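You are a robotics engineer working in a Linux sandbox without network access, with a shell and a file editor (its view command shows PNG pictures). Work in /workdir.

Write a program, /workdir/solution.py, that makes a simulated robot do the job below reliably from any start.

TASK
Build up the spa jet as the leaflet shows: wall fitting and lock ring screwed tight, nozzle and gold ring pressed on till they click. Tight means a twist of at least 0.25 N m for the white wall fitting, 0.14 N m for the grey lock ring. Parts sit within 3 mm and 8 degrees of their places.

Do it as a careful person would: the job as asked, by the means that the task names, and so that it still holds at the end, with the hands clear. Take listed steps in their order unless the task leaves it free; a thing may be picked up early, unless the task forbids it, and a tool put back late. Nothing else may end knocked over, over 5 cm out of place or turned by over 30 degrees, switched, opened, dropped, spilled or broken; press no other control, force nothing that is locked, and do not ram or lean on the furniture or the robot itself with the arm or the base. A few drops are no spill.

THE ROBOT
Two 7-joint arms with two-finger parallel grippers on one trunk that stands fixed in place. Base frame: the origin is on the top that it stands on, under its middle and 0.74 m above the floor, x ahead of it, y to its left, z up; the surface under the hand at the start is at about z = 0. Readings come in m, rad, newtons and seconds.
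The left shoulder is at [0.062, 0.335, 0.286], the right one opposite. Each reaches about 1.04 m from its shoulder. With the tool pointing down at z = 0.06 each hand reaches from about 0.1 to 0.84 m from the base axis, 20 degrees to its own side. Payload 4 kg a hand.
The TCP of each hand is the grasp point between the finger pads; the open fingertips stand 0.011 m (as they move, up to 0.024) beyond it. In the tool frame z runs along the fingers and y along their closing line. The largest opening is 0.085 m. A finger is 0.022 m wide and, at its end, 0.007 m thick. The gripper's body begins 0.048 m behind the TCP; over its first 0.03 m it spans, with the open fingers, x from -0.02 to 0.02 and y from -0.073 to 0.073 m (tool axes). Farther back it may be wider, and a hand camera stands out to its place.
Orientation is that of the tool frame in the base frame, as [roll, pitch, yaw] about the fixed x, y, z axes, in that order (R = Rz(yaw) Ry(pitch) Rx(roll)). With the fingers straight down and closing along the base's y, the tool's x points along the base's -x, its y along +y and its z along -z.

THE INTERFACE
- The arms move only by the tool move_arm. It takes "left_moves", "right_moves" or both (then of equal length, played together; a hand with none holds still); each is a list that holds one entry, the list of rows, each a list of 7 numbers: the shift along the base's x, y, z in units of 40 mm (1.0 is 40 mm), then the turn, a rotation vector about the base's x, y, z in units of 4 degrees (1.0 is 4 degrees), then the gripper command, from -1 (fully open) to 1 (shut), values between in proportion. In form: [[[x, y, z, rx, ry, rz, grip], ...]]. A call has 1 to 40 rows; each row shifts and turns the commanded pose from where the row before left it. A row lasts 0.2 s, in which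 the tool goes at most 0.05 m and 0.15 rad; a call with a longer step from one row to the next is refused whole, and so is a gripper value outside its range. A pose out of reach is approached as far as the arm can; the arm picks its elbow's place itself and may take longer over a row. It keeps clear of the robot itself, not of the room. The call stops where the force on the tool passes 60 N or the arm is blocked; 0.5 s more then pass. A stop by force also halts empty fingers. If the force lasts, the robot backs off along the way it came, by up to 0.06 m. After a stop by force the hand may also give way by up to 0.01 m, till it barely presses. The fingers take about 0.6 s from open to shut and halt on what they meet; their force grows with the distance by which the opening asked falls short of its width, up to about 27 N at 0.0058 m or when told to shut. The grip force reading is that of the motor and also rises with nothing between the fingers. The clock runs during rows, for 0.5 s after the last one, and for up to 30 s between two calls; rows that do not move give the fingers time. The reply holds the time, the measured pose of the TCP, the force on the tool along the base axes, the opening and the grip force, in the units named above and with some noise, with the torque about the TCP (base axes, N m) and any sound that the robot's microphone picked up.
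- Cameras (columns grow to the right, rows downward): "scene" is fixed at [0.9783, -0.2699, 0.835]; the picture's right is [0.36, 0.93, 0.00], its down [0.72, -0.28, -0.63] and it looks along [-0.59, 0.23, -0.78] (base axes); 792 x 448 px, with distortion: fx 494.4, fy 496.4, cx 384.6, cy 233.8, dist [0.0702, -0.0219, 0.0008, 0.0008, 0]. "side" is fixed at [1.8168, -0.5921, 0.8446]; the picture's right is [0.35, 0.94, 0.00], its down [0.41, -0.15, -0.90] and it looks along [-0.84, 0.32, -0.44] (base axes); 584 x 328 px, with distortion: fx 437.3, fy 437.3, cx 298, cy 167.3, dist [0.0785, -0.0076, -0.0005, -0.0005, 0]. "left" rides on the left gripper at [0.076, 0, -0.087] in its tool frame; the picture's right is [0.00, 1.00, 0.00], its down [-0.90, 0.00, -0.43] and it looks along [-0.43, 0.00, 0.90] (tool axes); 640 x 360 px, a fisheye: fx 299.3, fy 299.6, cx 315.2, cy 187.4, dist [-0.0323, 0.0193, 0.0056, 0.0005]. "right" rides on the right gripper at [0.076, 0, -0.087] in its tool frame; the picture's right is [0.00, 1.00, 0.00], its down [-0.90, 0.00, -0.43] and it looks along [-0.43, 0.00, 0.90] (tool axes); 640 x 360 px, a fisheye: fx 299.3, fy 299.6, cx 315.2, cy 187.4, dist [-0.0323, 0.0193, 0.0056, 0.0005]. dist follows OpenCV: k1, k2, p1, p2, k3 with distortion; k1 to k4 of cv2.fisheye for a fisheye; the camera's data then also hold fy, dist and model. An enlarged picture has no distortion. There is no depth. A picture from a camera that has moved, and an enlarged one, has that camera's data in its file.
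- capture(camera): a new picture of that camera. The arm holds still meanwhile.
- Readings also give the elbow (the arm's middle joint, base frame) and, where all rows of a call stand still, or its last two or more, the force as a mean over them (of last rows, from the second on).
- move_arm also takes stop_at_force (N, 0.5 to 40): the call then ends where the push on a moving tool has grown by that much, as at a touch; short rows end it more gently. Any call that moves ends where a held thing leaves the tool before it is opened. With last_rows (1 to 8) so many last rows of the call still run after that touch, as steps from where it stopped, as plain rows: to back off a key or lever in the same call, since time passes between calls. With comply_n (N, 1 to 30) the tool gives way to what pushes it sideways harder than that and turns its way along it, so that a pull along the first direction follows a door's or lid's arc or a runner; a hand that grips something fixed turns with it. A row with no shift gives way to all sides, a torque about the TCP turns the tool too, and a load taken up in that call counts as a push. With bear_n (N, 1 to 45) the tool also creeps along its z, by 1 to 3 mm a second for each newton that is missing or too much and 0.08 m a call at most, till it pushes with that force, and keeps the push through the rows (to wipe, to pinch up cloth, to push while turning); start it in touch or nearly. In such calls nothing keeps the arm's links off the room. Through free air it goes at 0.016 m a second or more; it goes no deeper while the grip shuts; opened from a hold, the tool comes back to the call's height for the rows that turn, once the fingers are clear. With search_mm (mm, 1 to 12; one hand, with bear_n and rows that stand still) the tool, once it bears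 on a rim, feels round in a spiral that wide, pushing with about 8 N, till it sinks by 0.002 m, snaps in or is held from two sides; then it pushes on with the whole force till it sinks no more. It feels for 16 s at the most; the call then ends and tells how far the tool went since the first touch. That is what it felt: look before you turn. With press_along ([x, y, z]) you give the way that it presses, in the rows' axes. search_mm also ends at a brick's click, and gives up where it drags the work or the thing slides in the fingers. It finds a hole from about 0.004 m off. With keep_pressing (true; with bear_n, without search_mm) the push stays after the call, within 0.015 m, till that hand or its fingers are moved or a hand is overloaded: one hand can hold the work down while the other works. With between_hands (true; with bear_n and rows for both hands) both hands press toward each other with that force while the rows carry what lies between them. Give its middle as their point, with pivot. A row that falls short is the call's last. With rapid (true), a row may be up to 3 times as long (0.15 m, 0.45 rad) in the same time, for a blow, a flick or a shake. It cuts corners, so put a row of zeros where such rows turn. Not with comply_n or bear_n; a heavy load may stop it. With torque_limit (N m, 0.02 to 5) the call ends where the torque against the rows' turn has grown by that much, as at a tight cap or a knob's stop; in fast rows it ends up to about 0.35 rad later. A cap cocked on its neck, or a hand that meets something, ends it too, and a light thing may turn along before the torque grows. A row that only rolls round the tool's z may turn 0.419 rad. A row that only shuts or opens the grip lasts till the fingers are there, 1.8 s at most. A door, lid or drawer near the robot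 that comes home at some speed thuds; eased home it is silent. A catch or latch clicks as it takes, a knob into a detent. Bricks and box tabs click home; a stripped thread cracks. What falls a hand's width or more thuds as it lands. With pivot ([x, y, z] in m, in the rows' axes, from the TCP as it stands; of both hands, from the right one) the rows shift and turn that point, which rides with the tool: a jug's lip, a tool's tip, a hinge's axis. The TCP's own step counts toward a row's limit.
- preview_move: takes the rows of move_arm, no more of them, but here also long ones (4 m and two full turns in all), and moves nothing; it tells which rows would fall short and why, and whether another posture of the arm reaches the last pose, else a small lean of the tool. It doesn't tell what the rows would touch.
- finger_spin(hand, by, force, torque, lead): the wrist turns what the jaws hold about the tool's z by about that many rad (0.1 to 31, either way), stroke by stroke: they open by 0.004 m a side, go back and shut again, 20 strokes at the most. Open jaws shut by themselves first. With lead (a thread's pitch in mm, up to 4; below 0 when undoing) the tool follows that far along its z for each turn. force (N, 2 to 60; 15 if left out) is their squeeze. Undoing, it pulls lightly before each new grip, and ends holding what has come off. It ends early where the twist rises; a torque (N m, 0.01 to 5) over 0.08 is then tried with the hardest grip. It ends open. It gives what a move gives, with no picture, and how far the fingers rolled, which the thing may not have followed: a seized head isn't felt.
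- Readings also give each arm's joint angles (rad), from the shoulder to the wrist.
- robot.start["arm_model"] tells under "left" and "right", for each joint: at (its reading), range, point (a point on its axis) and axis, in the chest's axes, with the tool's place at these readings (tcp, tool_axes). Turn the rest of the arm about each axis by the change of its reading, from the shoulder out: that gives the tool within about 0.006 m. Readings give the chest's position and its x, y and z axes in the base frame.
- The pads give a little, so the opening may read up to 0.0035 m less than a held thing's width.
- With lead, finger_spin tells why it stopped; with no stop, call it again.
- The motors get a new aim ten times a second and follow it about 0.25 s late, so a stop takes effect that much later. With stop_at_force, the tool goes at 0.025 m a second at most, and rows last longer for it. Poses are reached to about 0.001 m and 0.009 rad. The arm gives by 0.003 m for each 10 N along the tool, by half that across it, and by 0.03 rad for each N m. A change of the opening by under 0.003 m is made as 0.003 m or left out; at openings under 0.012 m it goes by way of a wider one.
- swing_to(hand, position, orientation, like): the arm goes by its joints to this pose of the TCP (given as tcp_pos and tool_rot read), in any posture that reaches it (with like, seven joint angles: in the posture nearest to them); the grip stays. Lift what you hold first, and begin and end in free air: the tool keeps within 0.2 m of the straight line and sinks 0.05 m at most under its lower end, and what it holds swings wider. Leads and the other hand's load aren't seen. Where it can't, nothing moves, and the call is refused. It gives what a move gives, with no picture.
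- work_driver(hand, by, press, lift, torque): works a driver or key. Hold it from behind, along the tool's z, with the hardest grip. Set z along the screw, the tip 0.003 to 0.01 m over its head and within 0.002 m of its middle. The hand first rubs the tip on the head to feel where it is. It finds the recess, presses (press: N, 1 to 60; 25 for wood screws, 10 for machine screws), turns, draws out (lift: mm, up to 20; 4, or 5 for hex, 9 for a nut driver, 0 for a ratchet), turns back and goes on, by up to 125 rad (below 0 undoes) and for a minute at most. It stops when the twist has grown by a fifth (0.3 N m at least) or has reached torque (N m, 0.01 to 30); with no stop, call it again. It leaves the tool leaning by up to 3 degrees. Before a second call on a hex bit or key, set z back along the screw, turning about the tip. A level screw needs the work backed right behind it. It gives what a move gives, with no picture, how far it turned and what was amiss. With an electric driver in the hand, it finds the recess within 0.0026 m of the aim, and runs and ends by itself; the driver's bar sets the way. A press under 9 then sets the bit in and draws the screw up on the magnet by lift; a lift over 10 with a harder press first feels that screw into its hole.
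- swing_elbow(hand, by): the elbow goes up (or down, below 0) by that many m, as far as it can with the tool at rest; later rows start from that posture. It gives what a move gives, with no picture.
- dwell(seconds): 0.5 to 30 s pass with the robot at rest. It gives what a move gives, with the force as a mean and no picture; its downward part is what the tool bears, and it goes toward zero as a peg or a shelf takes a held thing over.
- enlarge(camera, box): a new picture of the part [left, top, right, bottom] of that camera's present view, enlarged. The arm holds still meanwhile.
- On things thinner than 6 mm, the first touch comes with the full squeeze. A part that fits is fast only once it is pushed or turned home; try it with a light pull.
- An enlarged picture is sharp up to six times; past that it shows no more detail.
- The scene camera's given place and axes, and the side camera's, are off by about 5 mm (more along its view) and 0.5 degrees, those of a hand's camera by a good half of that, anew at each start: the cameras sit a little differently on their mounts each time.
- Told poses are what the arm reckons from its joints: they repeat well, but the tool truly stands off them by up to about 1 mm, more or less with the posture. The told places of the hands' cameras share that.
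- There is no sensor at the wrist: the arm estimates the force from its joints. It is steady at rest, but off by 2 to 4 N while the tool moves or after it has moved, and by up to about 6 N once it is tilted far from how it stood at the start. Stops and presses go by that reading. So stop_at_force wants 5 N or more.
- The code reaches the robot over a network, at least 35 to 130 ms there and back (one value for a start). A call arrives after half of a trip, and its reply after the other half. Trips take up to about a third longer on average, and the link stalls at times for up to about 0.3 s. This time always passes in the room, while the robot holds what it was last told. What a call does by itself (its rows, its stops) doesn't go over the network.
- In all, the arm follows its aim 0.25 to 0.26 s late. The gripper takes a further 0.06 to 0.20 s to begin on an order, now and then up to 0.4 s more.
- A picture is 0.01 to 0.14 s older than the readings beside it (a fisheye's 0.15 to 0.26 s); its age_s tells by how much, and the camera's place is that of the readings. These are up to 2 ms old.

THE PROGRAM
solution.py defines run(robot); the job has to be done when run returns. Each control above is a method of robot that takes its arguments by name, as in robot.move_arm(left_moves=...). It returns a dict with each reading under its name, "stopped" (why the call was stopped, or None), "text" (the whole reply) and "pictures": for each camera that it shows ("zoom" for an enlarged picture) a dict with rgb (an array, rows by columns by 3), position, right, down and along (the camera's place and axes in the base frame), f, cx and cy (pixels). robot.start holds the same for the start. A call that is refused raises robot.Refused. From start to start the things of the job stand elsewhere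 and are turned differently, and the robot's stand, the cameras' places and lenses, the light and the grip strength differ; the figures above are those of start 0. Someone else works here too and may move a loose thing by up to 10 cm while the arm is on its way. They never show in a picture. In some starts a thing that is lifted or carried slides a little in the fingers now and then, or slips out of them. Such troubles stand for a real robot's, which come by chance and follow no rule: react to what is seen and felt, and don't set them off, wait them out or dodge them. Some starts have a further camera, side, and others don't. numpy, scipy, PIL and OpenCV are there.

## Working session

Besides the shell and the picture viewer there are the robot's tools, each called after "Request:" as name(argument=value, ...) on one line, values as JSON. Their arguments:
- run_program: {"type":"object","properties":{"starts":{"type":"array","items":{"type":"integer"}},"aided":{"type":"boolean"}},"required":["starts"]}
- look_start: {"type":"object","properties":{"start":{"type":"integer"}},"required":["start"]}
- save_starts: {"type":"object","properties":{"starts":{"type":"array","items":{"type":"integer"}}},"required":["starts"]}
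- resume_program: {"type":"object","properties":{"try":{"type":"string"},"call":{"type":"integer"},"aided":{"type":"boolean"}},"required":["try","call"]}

Start 0 reads:
time_s: 0.0
left_tcp_pos: [0.3631, 0.0984, 0.349]
left_tool_rot: [-3.14, 0.0, 3.14]
left_contact_force: [0.0, 0.0, 0.0]
left_torque: [0.0, 0.0, 0.0]
left_gripper_width: 0.0852
left_gripper_force: 0.1
left_joint angles: [0.358, 0.187, -0.358, 1.529, 0.065, 1.436, 2.424]
left_elbow: [0.1328, 0.3091, 0.6999]
right_tcp_pos: [0.4739, -0.2662, 0.2982]
right_tool_rot: [-3.142, 0.0, 3.14]
right_contact_force: [0.0, 0.0, 0.0]
right_torque: [0.0, 0.0, 0.0]
right_gripper_width: 0.0852
right_gripper_force: 0.1
right_joint angles: [-0.621, 0.569, -1.276, 1.534, 0.546, 1.445, 2.461]
right_elbow: [0.234, -0.467, 0.644]
chest position: [0.0001, 0.0001, 0.2858]
chest axes: [[1.0, -0.0002, 0.0], [0.0002, 1.0, 0.0], [0.0, 0.0, 1.0]]
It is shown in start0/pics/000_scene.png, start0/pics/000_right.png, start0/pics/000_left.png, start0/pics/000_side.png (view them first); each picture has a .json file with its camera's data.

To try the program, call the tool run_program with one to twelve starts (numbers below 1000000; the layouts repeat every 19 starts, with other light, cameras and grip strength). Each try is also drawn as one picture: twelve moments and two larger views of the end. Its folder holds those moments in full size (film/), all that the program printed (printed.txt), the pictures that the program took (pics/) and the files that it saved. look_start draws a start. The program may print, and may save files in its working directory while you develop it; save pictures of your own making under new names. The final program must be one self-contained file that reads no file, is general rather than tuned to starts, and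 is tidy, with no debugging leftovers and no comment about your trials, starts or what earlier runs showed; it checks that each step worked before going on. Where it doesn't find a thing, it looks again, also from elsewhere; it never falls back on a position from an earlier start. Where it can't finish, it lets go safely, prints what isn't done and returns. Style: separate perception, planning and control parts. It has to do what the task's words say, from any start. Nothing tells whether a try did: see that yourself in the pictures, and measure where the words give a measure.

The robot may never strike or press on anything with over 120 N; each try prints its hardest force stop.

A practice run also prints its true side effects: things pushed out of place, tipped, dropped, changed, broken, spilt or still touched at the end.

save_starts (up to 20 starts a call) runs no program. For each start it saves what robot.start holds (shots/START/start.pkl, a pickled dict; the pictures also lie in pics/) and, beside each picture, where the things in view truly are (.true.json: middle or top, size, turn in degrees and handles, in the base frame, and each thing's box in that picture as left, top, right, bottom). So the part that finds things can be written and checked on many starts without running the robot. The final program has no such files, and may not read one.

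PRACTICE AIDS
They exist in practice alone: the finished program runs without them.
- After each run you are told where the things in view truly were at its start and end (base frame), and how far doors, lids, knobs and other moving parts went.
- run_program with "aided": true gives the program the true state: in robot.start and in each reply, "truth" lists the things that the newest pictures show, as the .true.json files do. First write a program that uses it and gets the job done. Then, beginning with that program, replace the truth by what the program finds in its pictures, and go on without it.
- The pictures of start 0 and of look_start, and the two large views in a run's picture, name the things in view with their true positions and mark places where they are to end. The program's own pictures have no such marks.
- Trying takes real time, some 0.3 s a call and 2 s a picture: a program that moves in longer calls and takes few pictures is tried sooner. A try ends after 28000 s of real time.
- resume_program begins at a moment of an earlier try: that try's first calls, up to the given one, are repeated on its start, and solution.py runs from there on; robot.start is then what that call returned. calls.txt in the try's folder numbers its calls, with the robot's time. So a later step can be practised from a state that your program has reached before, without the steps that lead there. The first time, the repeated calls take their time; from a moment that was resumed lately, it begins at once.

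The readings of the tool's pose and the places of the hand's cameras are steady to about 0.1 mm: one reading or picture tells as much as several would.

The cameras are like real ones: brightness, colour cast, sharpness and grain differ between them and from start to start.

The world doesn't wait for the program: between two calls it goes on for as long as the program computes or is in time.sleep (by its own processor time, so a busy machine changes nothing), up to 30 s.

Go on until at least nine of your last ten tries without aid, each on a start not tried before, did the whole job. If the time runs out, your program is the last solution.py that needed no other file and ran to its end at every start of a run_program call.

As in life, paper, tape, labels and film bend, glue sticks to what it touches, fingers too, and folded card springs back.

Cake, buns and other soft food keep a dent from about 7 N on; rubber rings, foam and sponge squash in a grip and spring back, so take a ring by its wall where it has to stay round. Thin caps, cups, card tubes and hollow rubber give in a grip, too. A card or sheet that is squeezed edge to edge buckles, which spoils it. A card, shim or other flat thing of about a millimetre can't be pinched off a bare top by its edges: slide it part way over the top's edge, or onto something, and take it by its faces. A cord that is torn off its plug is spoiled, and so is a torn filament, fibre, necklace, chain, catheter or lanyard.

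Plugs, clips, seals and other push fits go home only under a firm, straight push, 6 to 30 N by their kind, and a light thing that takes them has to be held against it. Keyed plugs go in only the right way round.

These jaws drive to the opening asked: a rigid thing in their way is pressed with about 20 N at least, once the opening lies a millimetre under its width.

```bash
cd /workdir; ls -laR . | head -60; cat start0/pics/*.json; nproc; free -g; python3 -V; pip list 2>/dev/null
```

```text
.:
total 16
drwxr-xr-x  4 agent agent 4096 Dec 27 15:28 .
drwxr-xr-x 22 root  root  4096 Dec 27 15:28 ..
drwxr-xr-x  2 agent agent 4096 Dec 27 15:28 pics
drwxr-xr-x  3 agent agent 4096 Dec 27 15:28 start0

./pics:
total 8
drwxr-xr-x 2 agent agent 4096 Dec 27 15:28 .
drwxr-xr-x 4 agent agent 4096 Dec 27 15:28 ..

./start0:
total 12
drwxr-xr-x 3 agent agent 4096 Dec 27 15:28 .
drwxr-xr-x 4 agent agent 4096 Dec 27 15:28 ..
drwxr-xr-x 2 agent agent 4096 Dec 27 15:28 pics

./start0/pics:
total 1304
drwxr-xr-x 2 agent agent   4096 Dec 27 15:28 .
drwxr-xr-x 3 agent agent   4096 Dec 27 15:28 ..
-rw-r--r-- 1 agent agent    273 Jan  1  1970 000_left.json
-rw-r--r-- 1 agent agent 362768 Jan  1  1970 000_left.png
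-rw-r--r-- 1 agent agent    273 Jan  1  1970 000_right.json
-rw-r--r-- 1 agent agent 264901 Jan  1  1970 000_right.png
-rw-r--r-- 1 agent agent    272 Jan  1  1970 000_scene.json
-rw-r--r-- 1 agent agent 439079 Jan  1  1970 000_scene.png
-rw-r--r-- 1 agent agent    276 Jan  1  1970 000_side.json
-rw-r--r-- 1 agent agent 235055 Jan  1  1970 000_side.png
{"position": [0.2868, 0.0979, 0.4363], "right": [0.0005, 1.0, -0.0001], "down": [0.9026, -0.0004, 0.4306], "along": [0.4306, -0.0003, -0.9026], "f": 299.3, "cx": 315.2, "cy": 187.4, "fy": 299.6, "dist": [-0.0323, 0.0193, 0.0056, 0.0005], "model": "fisheye", "age_s": 0.249}{"position": [0.3972, -0.2668, 0.3847], "right": [-0.0002, 1.0, 0.0013], "down": [0.9021, -0.0003, 0.4315], "along": [0.4315, 0.0013, -0.9021], "f": 299.3, "cx": 315.2, "cy": 187.4, "fy": 299.6, "dist": [-0.0323, 0.0193, 0.0056, 0.0005], "model": "fisheye", "age_s": 0.205}{"position": [0.9783, -0.2699, 0.835], "right": [0.3568, 0.9342, 0.0], "down": [0.724, -0.2765, -0.632], "along": [-0.5904, 0.2255, -0.775], "f": 494.4, "cx": 384.6, "cy": 233.8, "fy": 496.4, "dist": [0.0702, -0.0219, 0.0008, 0.0008, 0], "model": "radial", "age_s": 0.079}{"position": [1.8168, -0.5921, 0.8446], "right": [0.3546, 0.935, 0.0], "down": [0.4083, -0.1548, -0.8996], "along": [-0.8412, 0.319, -0.4366], "f": 437.3, "cx": 298.0, "cy": 167.3, "fy": 437.3, "dist": [0.0785, -0.0076, -0.0005, -0.0005, 0], "model": "radial", "age_s": 0.102}2
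               total        used        free      shared  buff/cache   available
Mem:               3           0           3           0           0           3
Swap:              0           0           0
Python 3.13.15
```

View /workdir/start0/pics/000_scene.png

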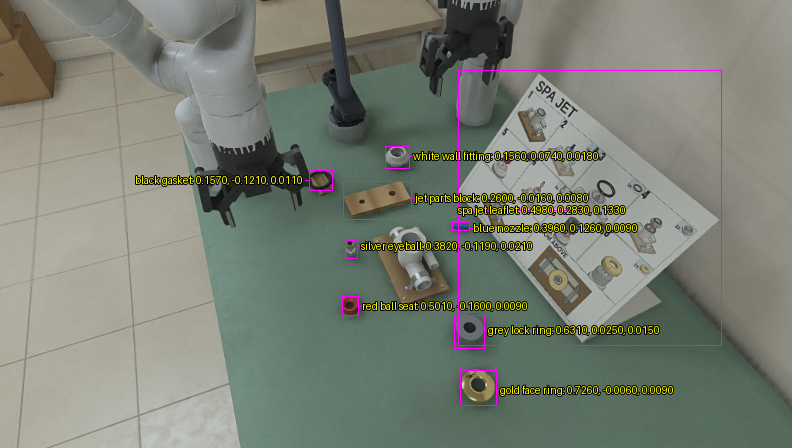

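View /workdir/start0/pics/000_right.png

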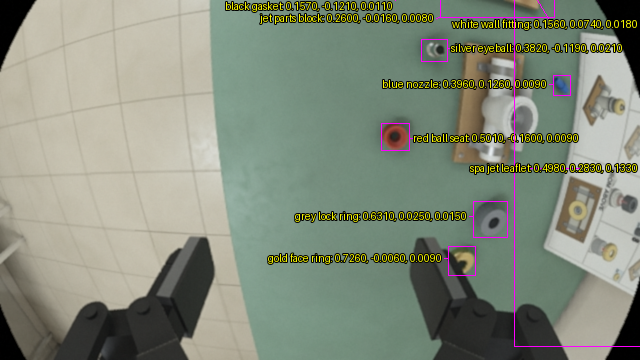

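View /workdir/start0/pics/000_left.png

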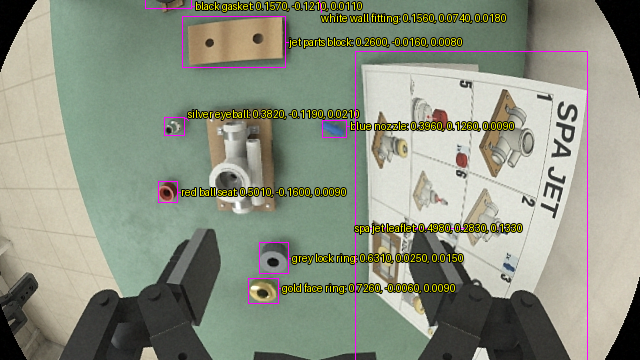

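View /workdir/start0/pics/000_side.png

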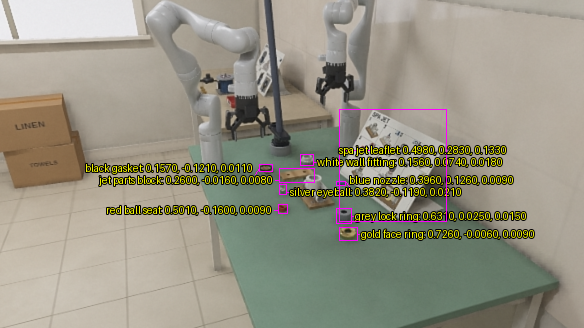

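Request:
save_starts(starts=[0,1,2,3,4,5,6,7,8,9,10,11,12,13,14,15,16,17,18])

```text
shots/0: start.pkl, pics/000_scene.true.json, pics/000_right.true.json, pics/000_left.true.json, pics/000_side.true.json
shots/1: start.pkl, pics/000_scene.true.json, pics/000_right.true.json, pics/000_left.true.json, pics/000_side.true.json
shots/2: start.pkl, pics/000_scene.true.json, pics/000_right.true.json, pics/000_left.true.json, pics/000_side.true.json
shots/3: start.pkl, pics/000_scene.true.json, pics/000_right.true.json, pics/000_left.true.json, pics/000_side.true.json
shots/4: start.pkl, pics/000_scene.true.json, pics/000_right.true.json, pics/000_left.true.json, pics/000_side.true.json
shots/5: start.pkl, pics/000_scene.true.json, pics/000_right.true.json, pics/000_left.true.json, pics/000_side.true.json
shots/6: start.pkl, pics/000_scene.true.json, pics/000_right.true.json, pics/000_left.true.json, pics/000_side.true.json
shots/7: start.pkl, pics/000_scene.true.json, pics/000_right.true.json, pics/000_left.true.json, pics/000_side.true.json
shots/8: start.pkl, pics/000_scene.true.json, pics/000_right.true.json, pics/000_left.true.json, pics/000_side.true.json
shots/9: start.pkl, pics/000_scene.true.json, pics/000_right.true.json, pics/000_left.true.json, pics/000_side.true.json
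shots/10: start.pkl, pics/000_scene.true.json, pics/000_right.true.json, pics/000_left.true.json, pics/000_side.true.json
shots/11: start.pkl, pics/000_scene.true.json, pics/000_right.true.json, pics/000_left.true.json, pics/000_side.true.json
shots/12: start.pkl, pics/000_scene.true.json, pics/000_right.true.json, pics/000_left.true.json, pics/000_side.true.json
shots/13: start.pkl, pics/000_scene.true.json, pics/000_right.true.json, pics/000_left.true.json, pics/000_side.true.json
shots/14: start.pkl, pics/000_scene.true.json, pics/000_right.true.json, pics/000_left.true.json, pics/000_side.true.json
shots/15: start.pkl, pics/000_scene.true.json, pics/000_right.true.json, pics/000_left.true.json, pics/000_side.true.json
shots/16: start.pkl, pics/000_scene.true.json, pics/000_right.true.json, pics/000_left.true.json, pics/000_side.true.json
shots/17: start.pkl, pics/000_scene.true.json, pics/000_right.true.json, pics/000_left.true.json, pics/000_side.true.json
shots/18: start.pkl, pics/000_scene.true.json, pics/000_right.true.json, pics/000_left.true.json, pics/000_side.true.json
```

```bash
cd /workdir; ls -R shots | head -40; ls pics | head; python3 -c "
import numpy, scipy, cv2, PIL; print(numpy.__version__, scipy.__version__, cv2.__version__, PIL.__version__)"; python3 -c "import matplotlib; print(matplotlib.__version__)"; which gcc cc g++
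```

```text
shots:
0
1
10
11
12
13
14
15
16
17
18
2
3
4
5
6
7
8
9

shots/0:
pics
start.pkl

shots/0/pics:
000_left.json
000_left.png
000_left.true.json
000_right.json
000_right.png
000_right.true.json
000_scene.json
000_scene.png
000_scene.true.json
000_side.json
000_side.png
000_side.true.json

shots/1:
2.3.5 1.16.1 4.12.0 12.3.0Traceback (most recent call last):
  File "<string>", line 1, in <module>
    import matplotlib; print(matplotlib.__version__)
    ^^^^^^^^^^^^^^^^^
ModuleNotFoundError: No module named 'matplotlib'
which: no gcc in (/usr/local/sbin:/usr/local/bin:/usr/sbin:/usr/bin:/sbin:/bin)
which: no cc in (/usr/local/sbin:/usr/local/bin:/usr/sbin:/usr/bin:/sbin:/bin)
which: no g++ in (/usr/local/sbin:/usr/local/bin:/usr/sbin:/usr/bin:/sbin:/bin)
```

```bash
cd /workdir; cat shots/0/pics/000_scene.true.json; echo; python3 -c "
import pickle
s=pickle.load(open('shots/0/start.pkl','rb'))
for k,v in s.items():
    if k=='pictures':
        for c,p in v.items():
            print(c,{a:(b.shape if a=='rgb' else b) for a,b in p.items()})
    else: print(k,repr(v))
"
```

```text
{"time_s": 0.0, "things": [{"name": "black gasket", "centre": [0.157, -0.121, 0.011], "size": [0.058, 0.058, 0.005], "yaw": 10.0, "tilt": 0, "foot_top_z": [0.008, 0.013], "box": [309, 170, 332, 190]}, {"name": "red ball seat", "centre": [0.501, -0.16, 0.009], "size": [0.032, 0.032, 0.018], "yaw": -139.0, "tilt": 0, "foot_top_z": [0.0, 0.018], "box": [342, 296, 358, 315]}, {"name": "silver eyeball", "centre": [0.382, -0.119, 0.021], "size": [0.025, 0.025, 0.042], "yaw": 43.0, "tilt": 0, "foot_top_z": [0.0, 0.042], "box": [345, 240, 357, 258]}, {"name": "blue nozzle", "centre": [0.396, 0.126, 0.009], "size": [0.017, 0.017, 0.034], "yaw": -115.0, "tilt": 90, "foot_top_z": [0.0, 0.017], "box":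 [452, 222, 469, 230]}, {"name": "white wall fitting", "centre": [0.156, 0.074, 0.018], "size": [0.057, 0.057, 0.035], "yaw": -98.0, "tilt": 0, "foot_top_z": [0.0, 0.035], "box": [385, 146, 409, 168]}, {"name": "grey lock ring", "centre": [0.631, 0.025, 0.015], "size": [0.05, 0.05, 0.029], "yaw": 102.0, "tilt": 0, "foot_top_z": [0.0, 0.029], "box": [454, 315, 484, 348]}, {"name": "gold face ring", "centre": [0.726, -0.006, 0.009], "size": [0.058, 0.058, 0.018], "yaw": 83.0, "tilt": 0, "foot_top_z": [0.0, 0.018], "box": [460, 370, 496, 405]}, {"name": "spa jet leaflet", "centre": [0.498, 0.283, 0.133], "size": [0.42, 0.193, 0.265], "yaw": 6.0, "tilt": 0, "foot_top_z": [0.0, 0.265], "box": [458, 70, 721, 345]}, {"name": "jet parts block", "centre": [0.26, -0.016, 0.008], "size": [0.06, 0.14, 0.015], "yaw": 0.0, "tilt": 0, "foot_top_z": [0.0, 0.015], "box": [343, 181, 411, 219]}]}
stopped None
text 'time_s: 0.0\nleft_tcp_pos: [0.3631, 0.0984, 0.349]\nleft_tool_rot: [-3.14, 0.0, 3.14]\nleft_contact_force: [0.0, 0.0, 0.0]\nleft_torque: [0.0, 0.0, 0.0]\nleft_gripper_width: 0.0852\nleft_gripper_force: 0.1\nleft_joint angles: [0.358, 0.187, -0.358, 1.529, 0.065, 1.436, 2.424]\nleft_elbow: [0.1328, 0.3091, 0.6999]\nright_tcp_pos: [0.4739, -0.2662, 0.2982]\nright_tool_rot: [-3.142, 0.0, 3.14]\nright_contact_force: [0.0, 0.0, 0.0]\nright_torque: [0.0, 0.0, 0.0]\nright_gripper_width: 0.0852\nright_gripper_force: 0.1\nright_joint angles: [-0.621, 0.569, -1.276, 1.534, 0.546, 1.445, 2.461]\nright_elbow: [0.234, -0.467, 0.644]\nchest position: [0.0001, 0.0001, 0.2858]\nchest axes: [[1.0, -0.0002, 0.0], [0.0002, 1.0, 0.0], [0.0, 0.0, 1.0]]'
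time_s 0.0
left_tcp_pos [0.3631, 0.0984, 0.349]
left_tool_rot [-3.14, 0.0, 3.14]
left_contact_force [0.0, 0.0, 0.0]
left_torque [0.0, 0.0, 0.0]
left_gripper_width 0.0852
left_gripper_force 0.1
left_joint angles [0.358, 0.187, -0.358, 1.529, 0.065, 1.436, 2.424]
left_elbow [0.1328, 0.3091, 0.6999]
right_tcp_pos [0.4739, -0.2662, 0.2982]
right_tool_rot [-3.142, 0.0, 3.14]
right_contact_force [0.0, 0.0, 0.0]
right_torque [0.0, 0.0, 0.0]
right_gripper_width 0.0852
right_gripper_force 0.1
right_joint angles [-0.621, 0.569, -1.276, 1.534, 0.546, 1.445, 2.461]
right_elbow [0.234, -0.467, 0.644]
chest position [0.0001, 0.0001, 0.2858]
chest axes [[1.0, -0.0002, 0.0], [0.0002, 1.0, 0.0], [0.0, 0.0, 1.0]]
scene {'position': array([ 0.9783, -0.2699,  0.835 ]), 'right': array([0.3568, 0.9342, 0.    ]), 'down': array([ 0.724 , -0.2765, -0.632 ]), 'along': array([-0.5904,  0.2255, -0.775 ]), 'f': 494.4, 'cx': 384.6, 'cy': 233.8, 'fy': 496.4, 'dist': array([ 0.0702, -0.0219,  0.0008,  0.0008,  0.    ]), 'model': 'radial', 'age_s': 0.079, 'rgb': (448, 792, 3)}
right {'position': array([ 0.3972, -0.2668,  0.3847]), 'right': array([-2.0e-04,  1.0e+00,  1.3e-03]), 'down': array([ 9.021e-01, -3.000e-04,  4.315e-01]), 'along': array([ 0.4315,  0.0013, -0.9021]), 'f': 299.3, 'cx': 315.2, 'cy': 187.4, 'fy': 299.6, 'dist': array([-0.0323,  0.0193,  0.0056,  0.0005]), 'model': 'fisheye', 'age_s': 0.205, 'rgb': (360, 640, 3)}
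left {'position': array([0.2868, 0.0979, 0.4363]), 'right': array([ 5.e-04,  1.e+00, -1.e-04]), 'down': array([ 9.026e-01, -4.000e-04,  4.306e-01]), 'along': array([ 4.306e-01, -3.000e-04, -9.026e-01]), 'f': 299.3, 'cx': 315.2, 'cy': 187.4, 'fy': 299.6, 'dist': array([-0.0323,  0.0193,  0.0056,  0.0005]), 'model': 'fisheye', 'age_s': 0.249, 'rgb': (360, 640, 3)}
side {'position': array([ 1.8168, -0.5921,  0.8446]), 'right': array([0.3546, 0.935 , 0.    ]), 'down': array([ 0.4083, -0.1548, -0.8996]), 'along': array([-0.8412,  0.319 , -0.4366]), 'f': 437.3, 'cx': 298.0, 'cy': 167.3, 'fy': 437.3, 'dist': array([ 0.0785, -0.0076, -0.0005, -0.0005,  0.    ]), 'model': 'radial', 'age_s': 0.102, 'rgb': (328, 584, 3)}
arm_model {'left': {'at': [0.35762, 0.18605, -0.35762, 1.52943, 0.06423, 1.43728, 2.42461], 'range': [[-3.05433, 3.05433], [-2.19911, 2.19911], [-3.05433, 3.05433], [0.03491, 2.53073], [-3.05433, 3.05433], [-2.04204, 2.04204], [-3.05433, 3.05433]], 'point': [[0.06, 0.33, -0.1283], [0.0619, 0.335, 0.0], [0.1006, 0.3274, 0.2068], [0.1329, 0.3089, 0.4139], [0.2843, 0.1681, 0.3867], [0.3632, 0.0989, 0.3727], [0.3631, 0.0986, 0.2052]], 'axis': [[0.0, 0.0, -1.0], [0.3501, 0.9367, 0.0], [0.1733, -0.0648, 0.9827], [0.6502, 0.757, -0.0648], [0.7462, -0.6524, -0.1325], [0.6581, 0.753, -0.0011], [-0.0002, -0.0012, -1.0]], 'slides': [False, False, False, False, False, False, False], 'tcp': [0.363, 0.0984, 0.0632], 'tool_axes': [[-1.0, 0.0013, 0.0002], [0.0013, 1.0, -0.0012], [-0.0002, -0.0012, -1.0]]}, 'right': {'at': [-0.62169, 0.56898, -1.27618, 1.53327, 0.54629, 1.44513, 2.46179], 'range': [[-3.05433, 3.05433], [-2.19911, 2.19911], [-3.05433, 3.05433], [0.03491, 2.53073], [-3.05433, 3.05433], [-2.04204, 2.04204], [-3.05433, 3.05433]], 'point': [[0.06, -0.33, -0.1283], [0.0569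, -0.3344, 0.0], [0.1453, -0.4056, 0.1773], [0.2344, -0.4671, 0.3578], [0.3922, -0.3327, 0.3351], [0.4738, -0.2666, 0.3218], [0.4738, -0.2663, 0.1544]], 'axis': [[0.0, 0.0, 1.0], [0.5824, 0.8129, 0.0], [-0.438, 0.3138, -0.8424], [-0.4862, 0.7055, 0.5156], [-0.7721, -0.6232, 0.1248], [-0.6281, 0.7782, 0.0002], [-0.0002, -0.0005, 1.0]], 'slides': [False, False, False, False, False, False, False], 'tcp': [0.4738, -0.2663, 0.0123], 'tool_axes': [[-1.0, 0.0008, -0.0002], [0.0008, 1.0, 0.0005], [0.0002, 0.0005, -1.0]]}}
```

```bash
cd /workdir; mkdir -p v; python3 -c "
from PIL import Image, ImageDraw
for g,ids in enumerate([range(0,6),range(6,12),range(12,19)]):
    ids=list(ids)
    W=Image.new('RGB',(792*2,448*((len(ids)+1)//2)))
    for i,s in enumerate(ids):
        im=Image.open(f'shots/{s}/pics/000_scene.png').convert('RGB'); print(s,im.size)
        ImageDraw.Draw(im).text((5,5),str(s),fill=(255,0,0))
        W.paste(im,((i%2)*792,(i//2)*448))
    W.save(f'v/m{g}.png')
"
```

```text
0 (792, 448)
1 (792, 448)
2 (792, 448)
3 (792, 448)
4 (792, 448)
5 (792, 448)
6 (792, 448)
7 (792, 448)
8 (792, 448)
9 (792, 448)
10 (792, 448)
11 (792, 448)
12 (792, 448)
13 (792, 448)
14 (792, 448)
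15 (792, 448)
16 (792, 448)
17 (792, 448)
18 (792, 448)
```

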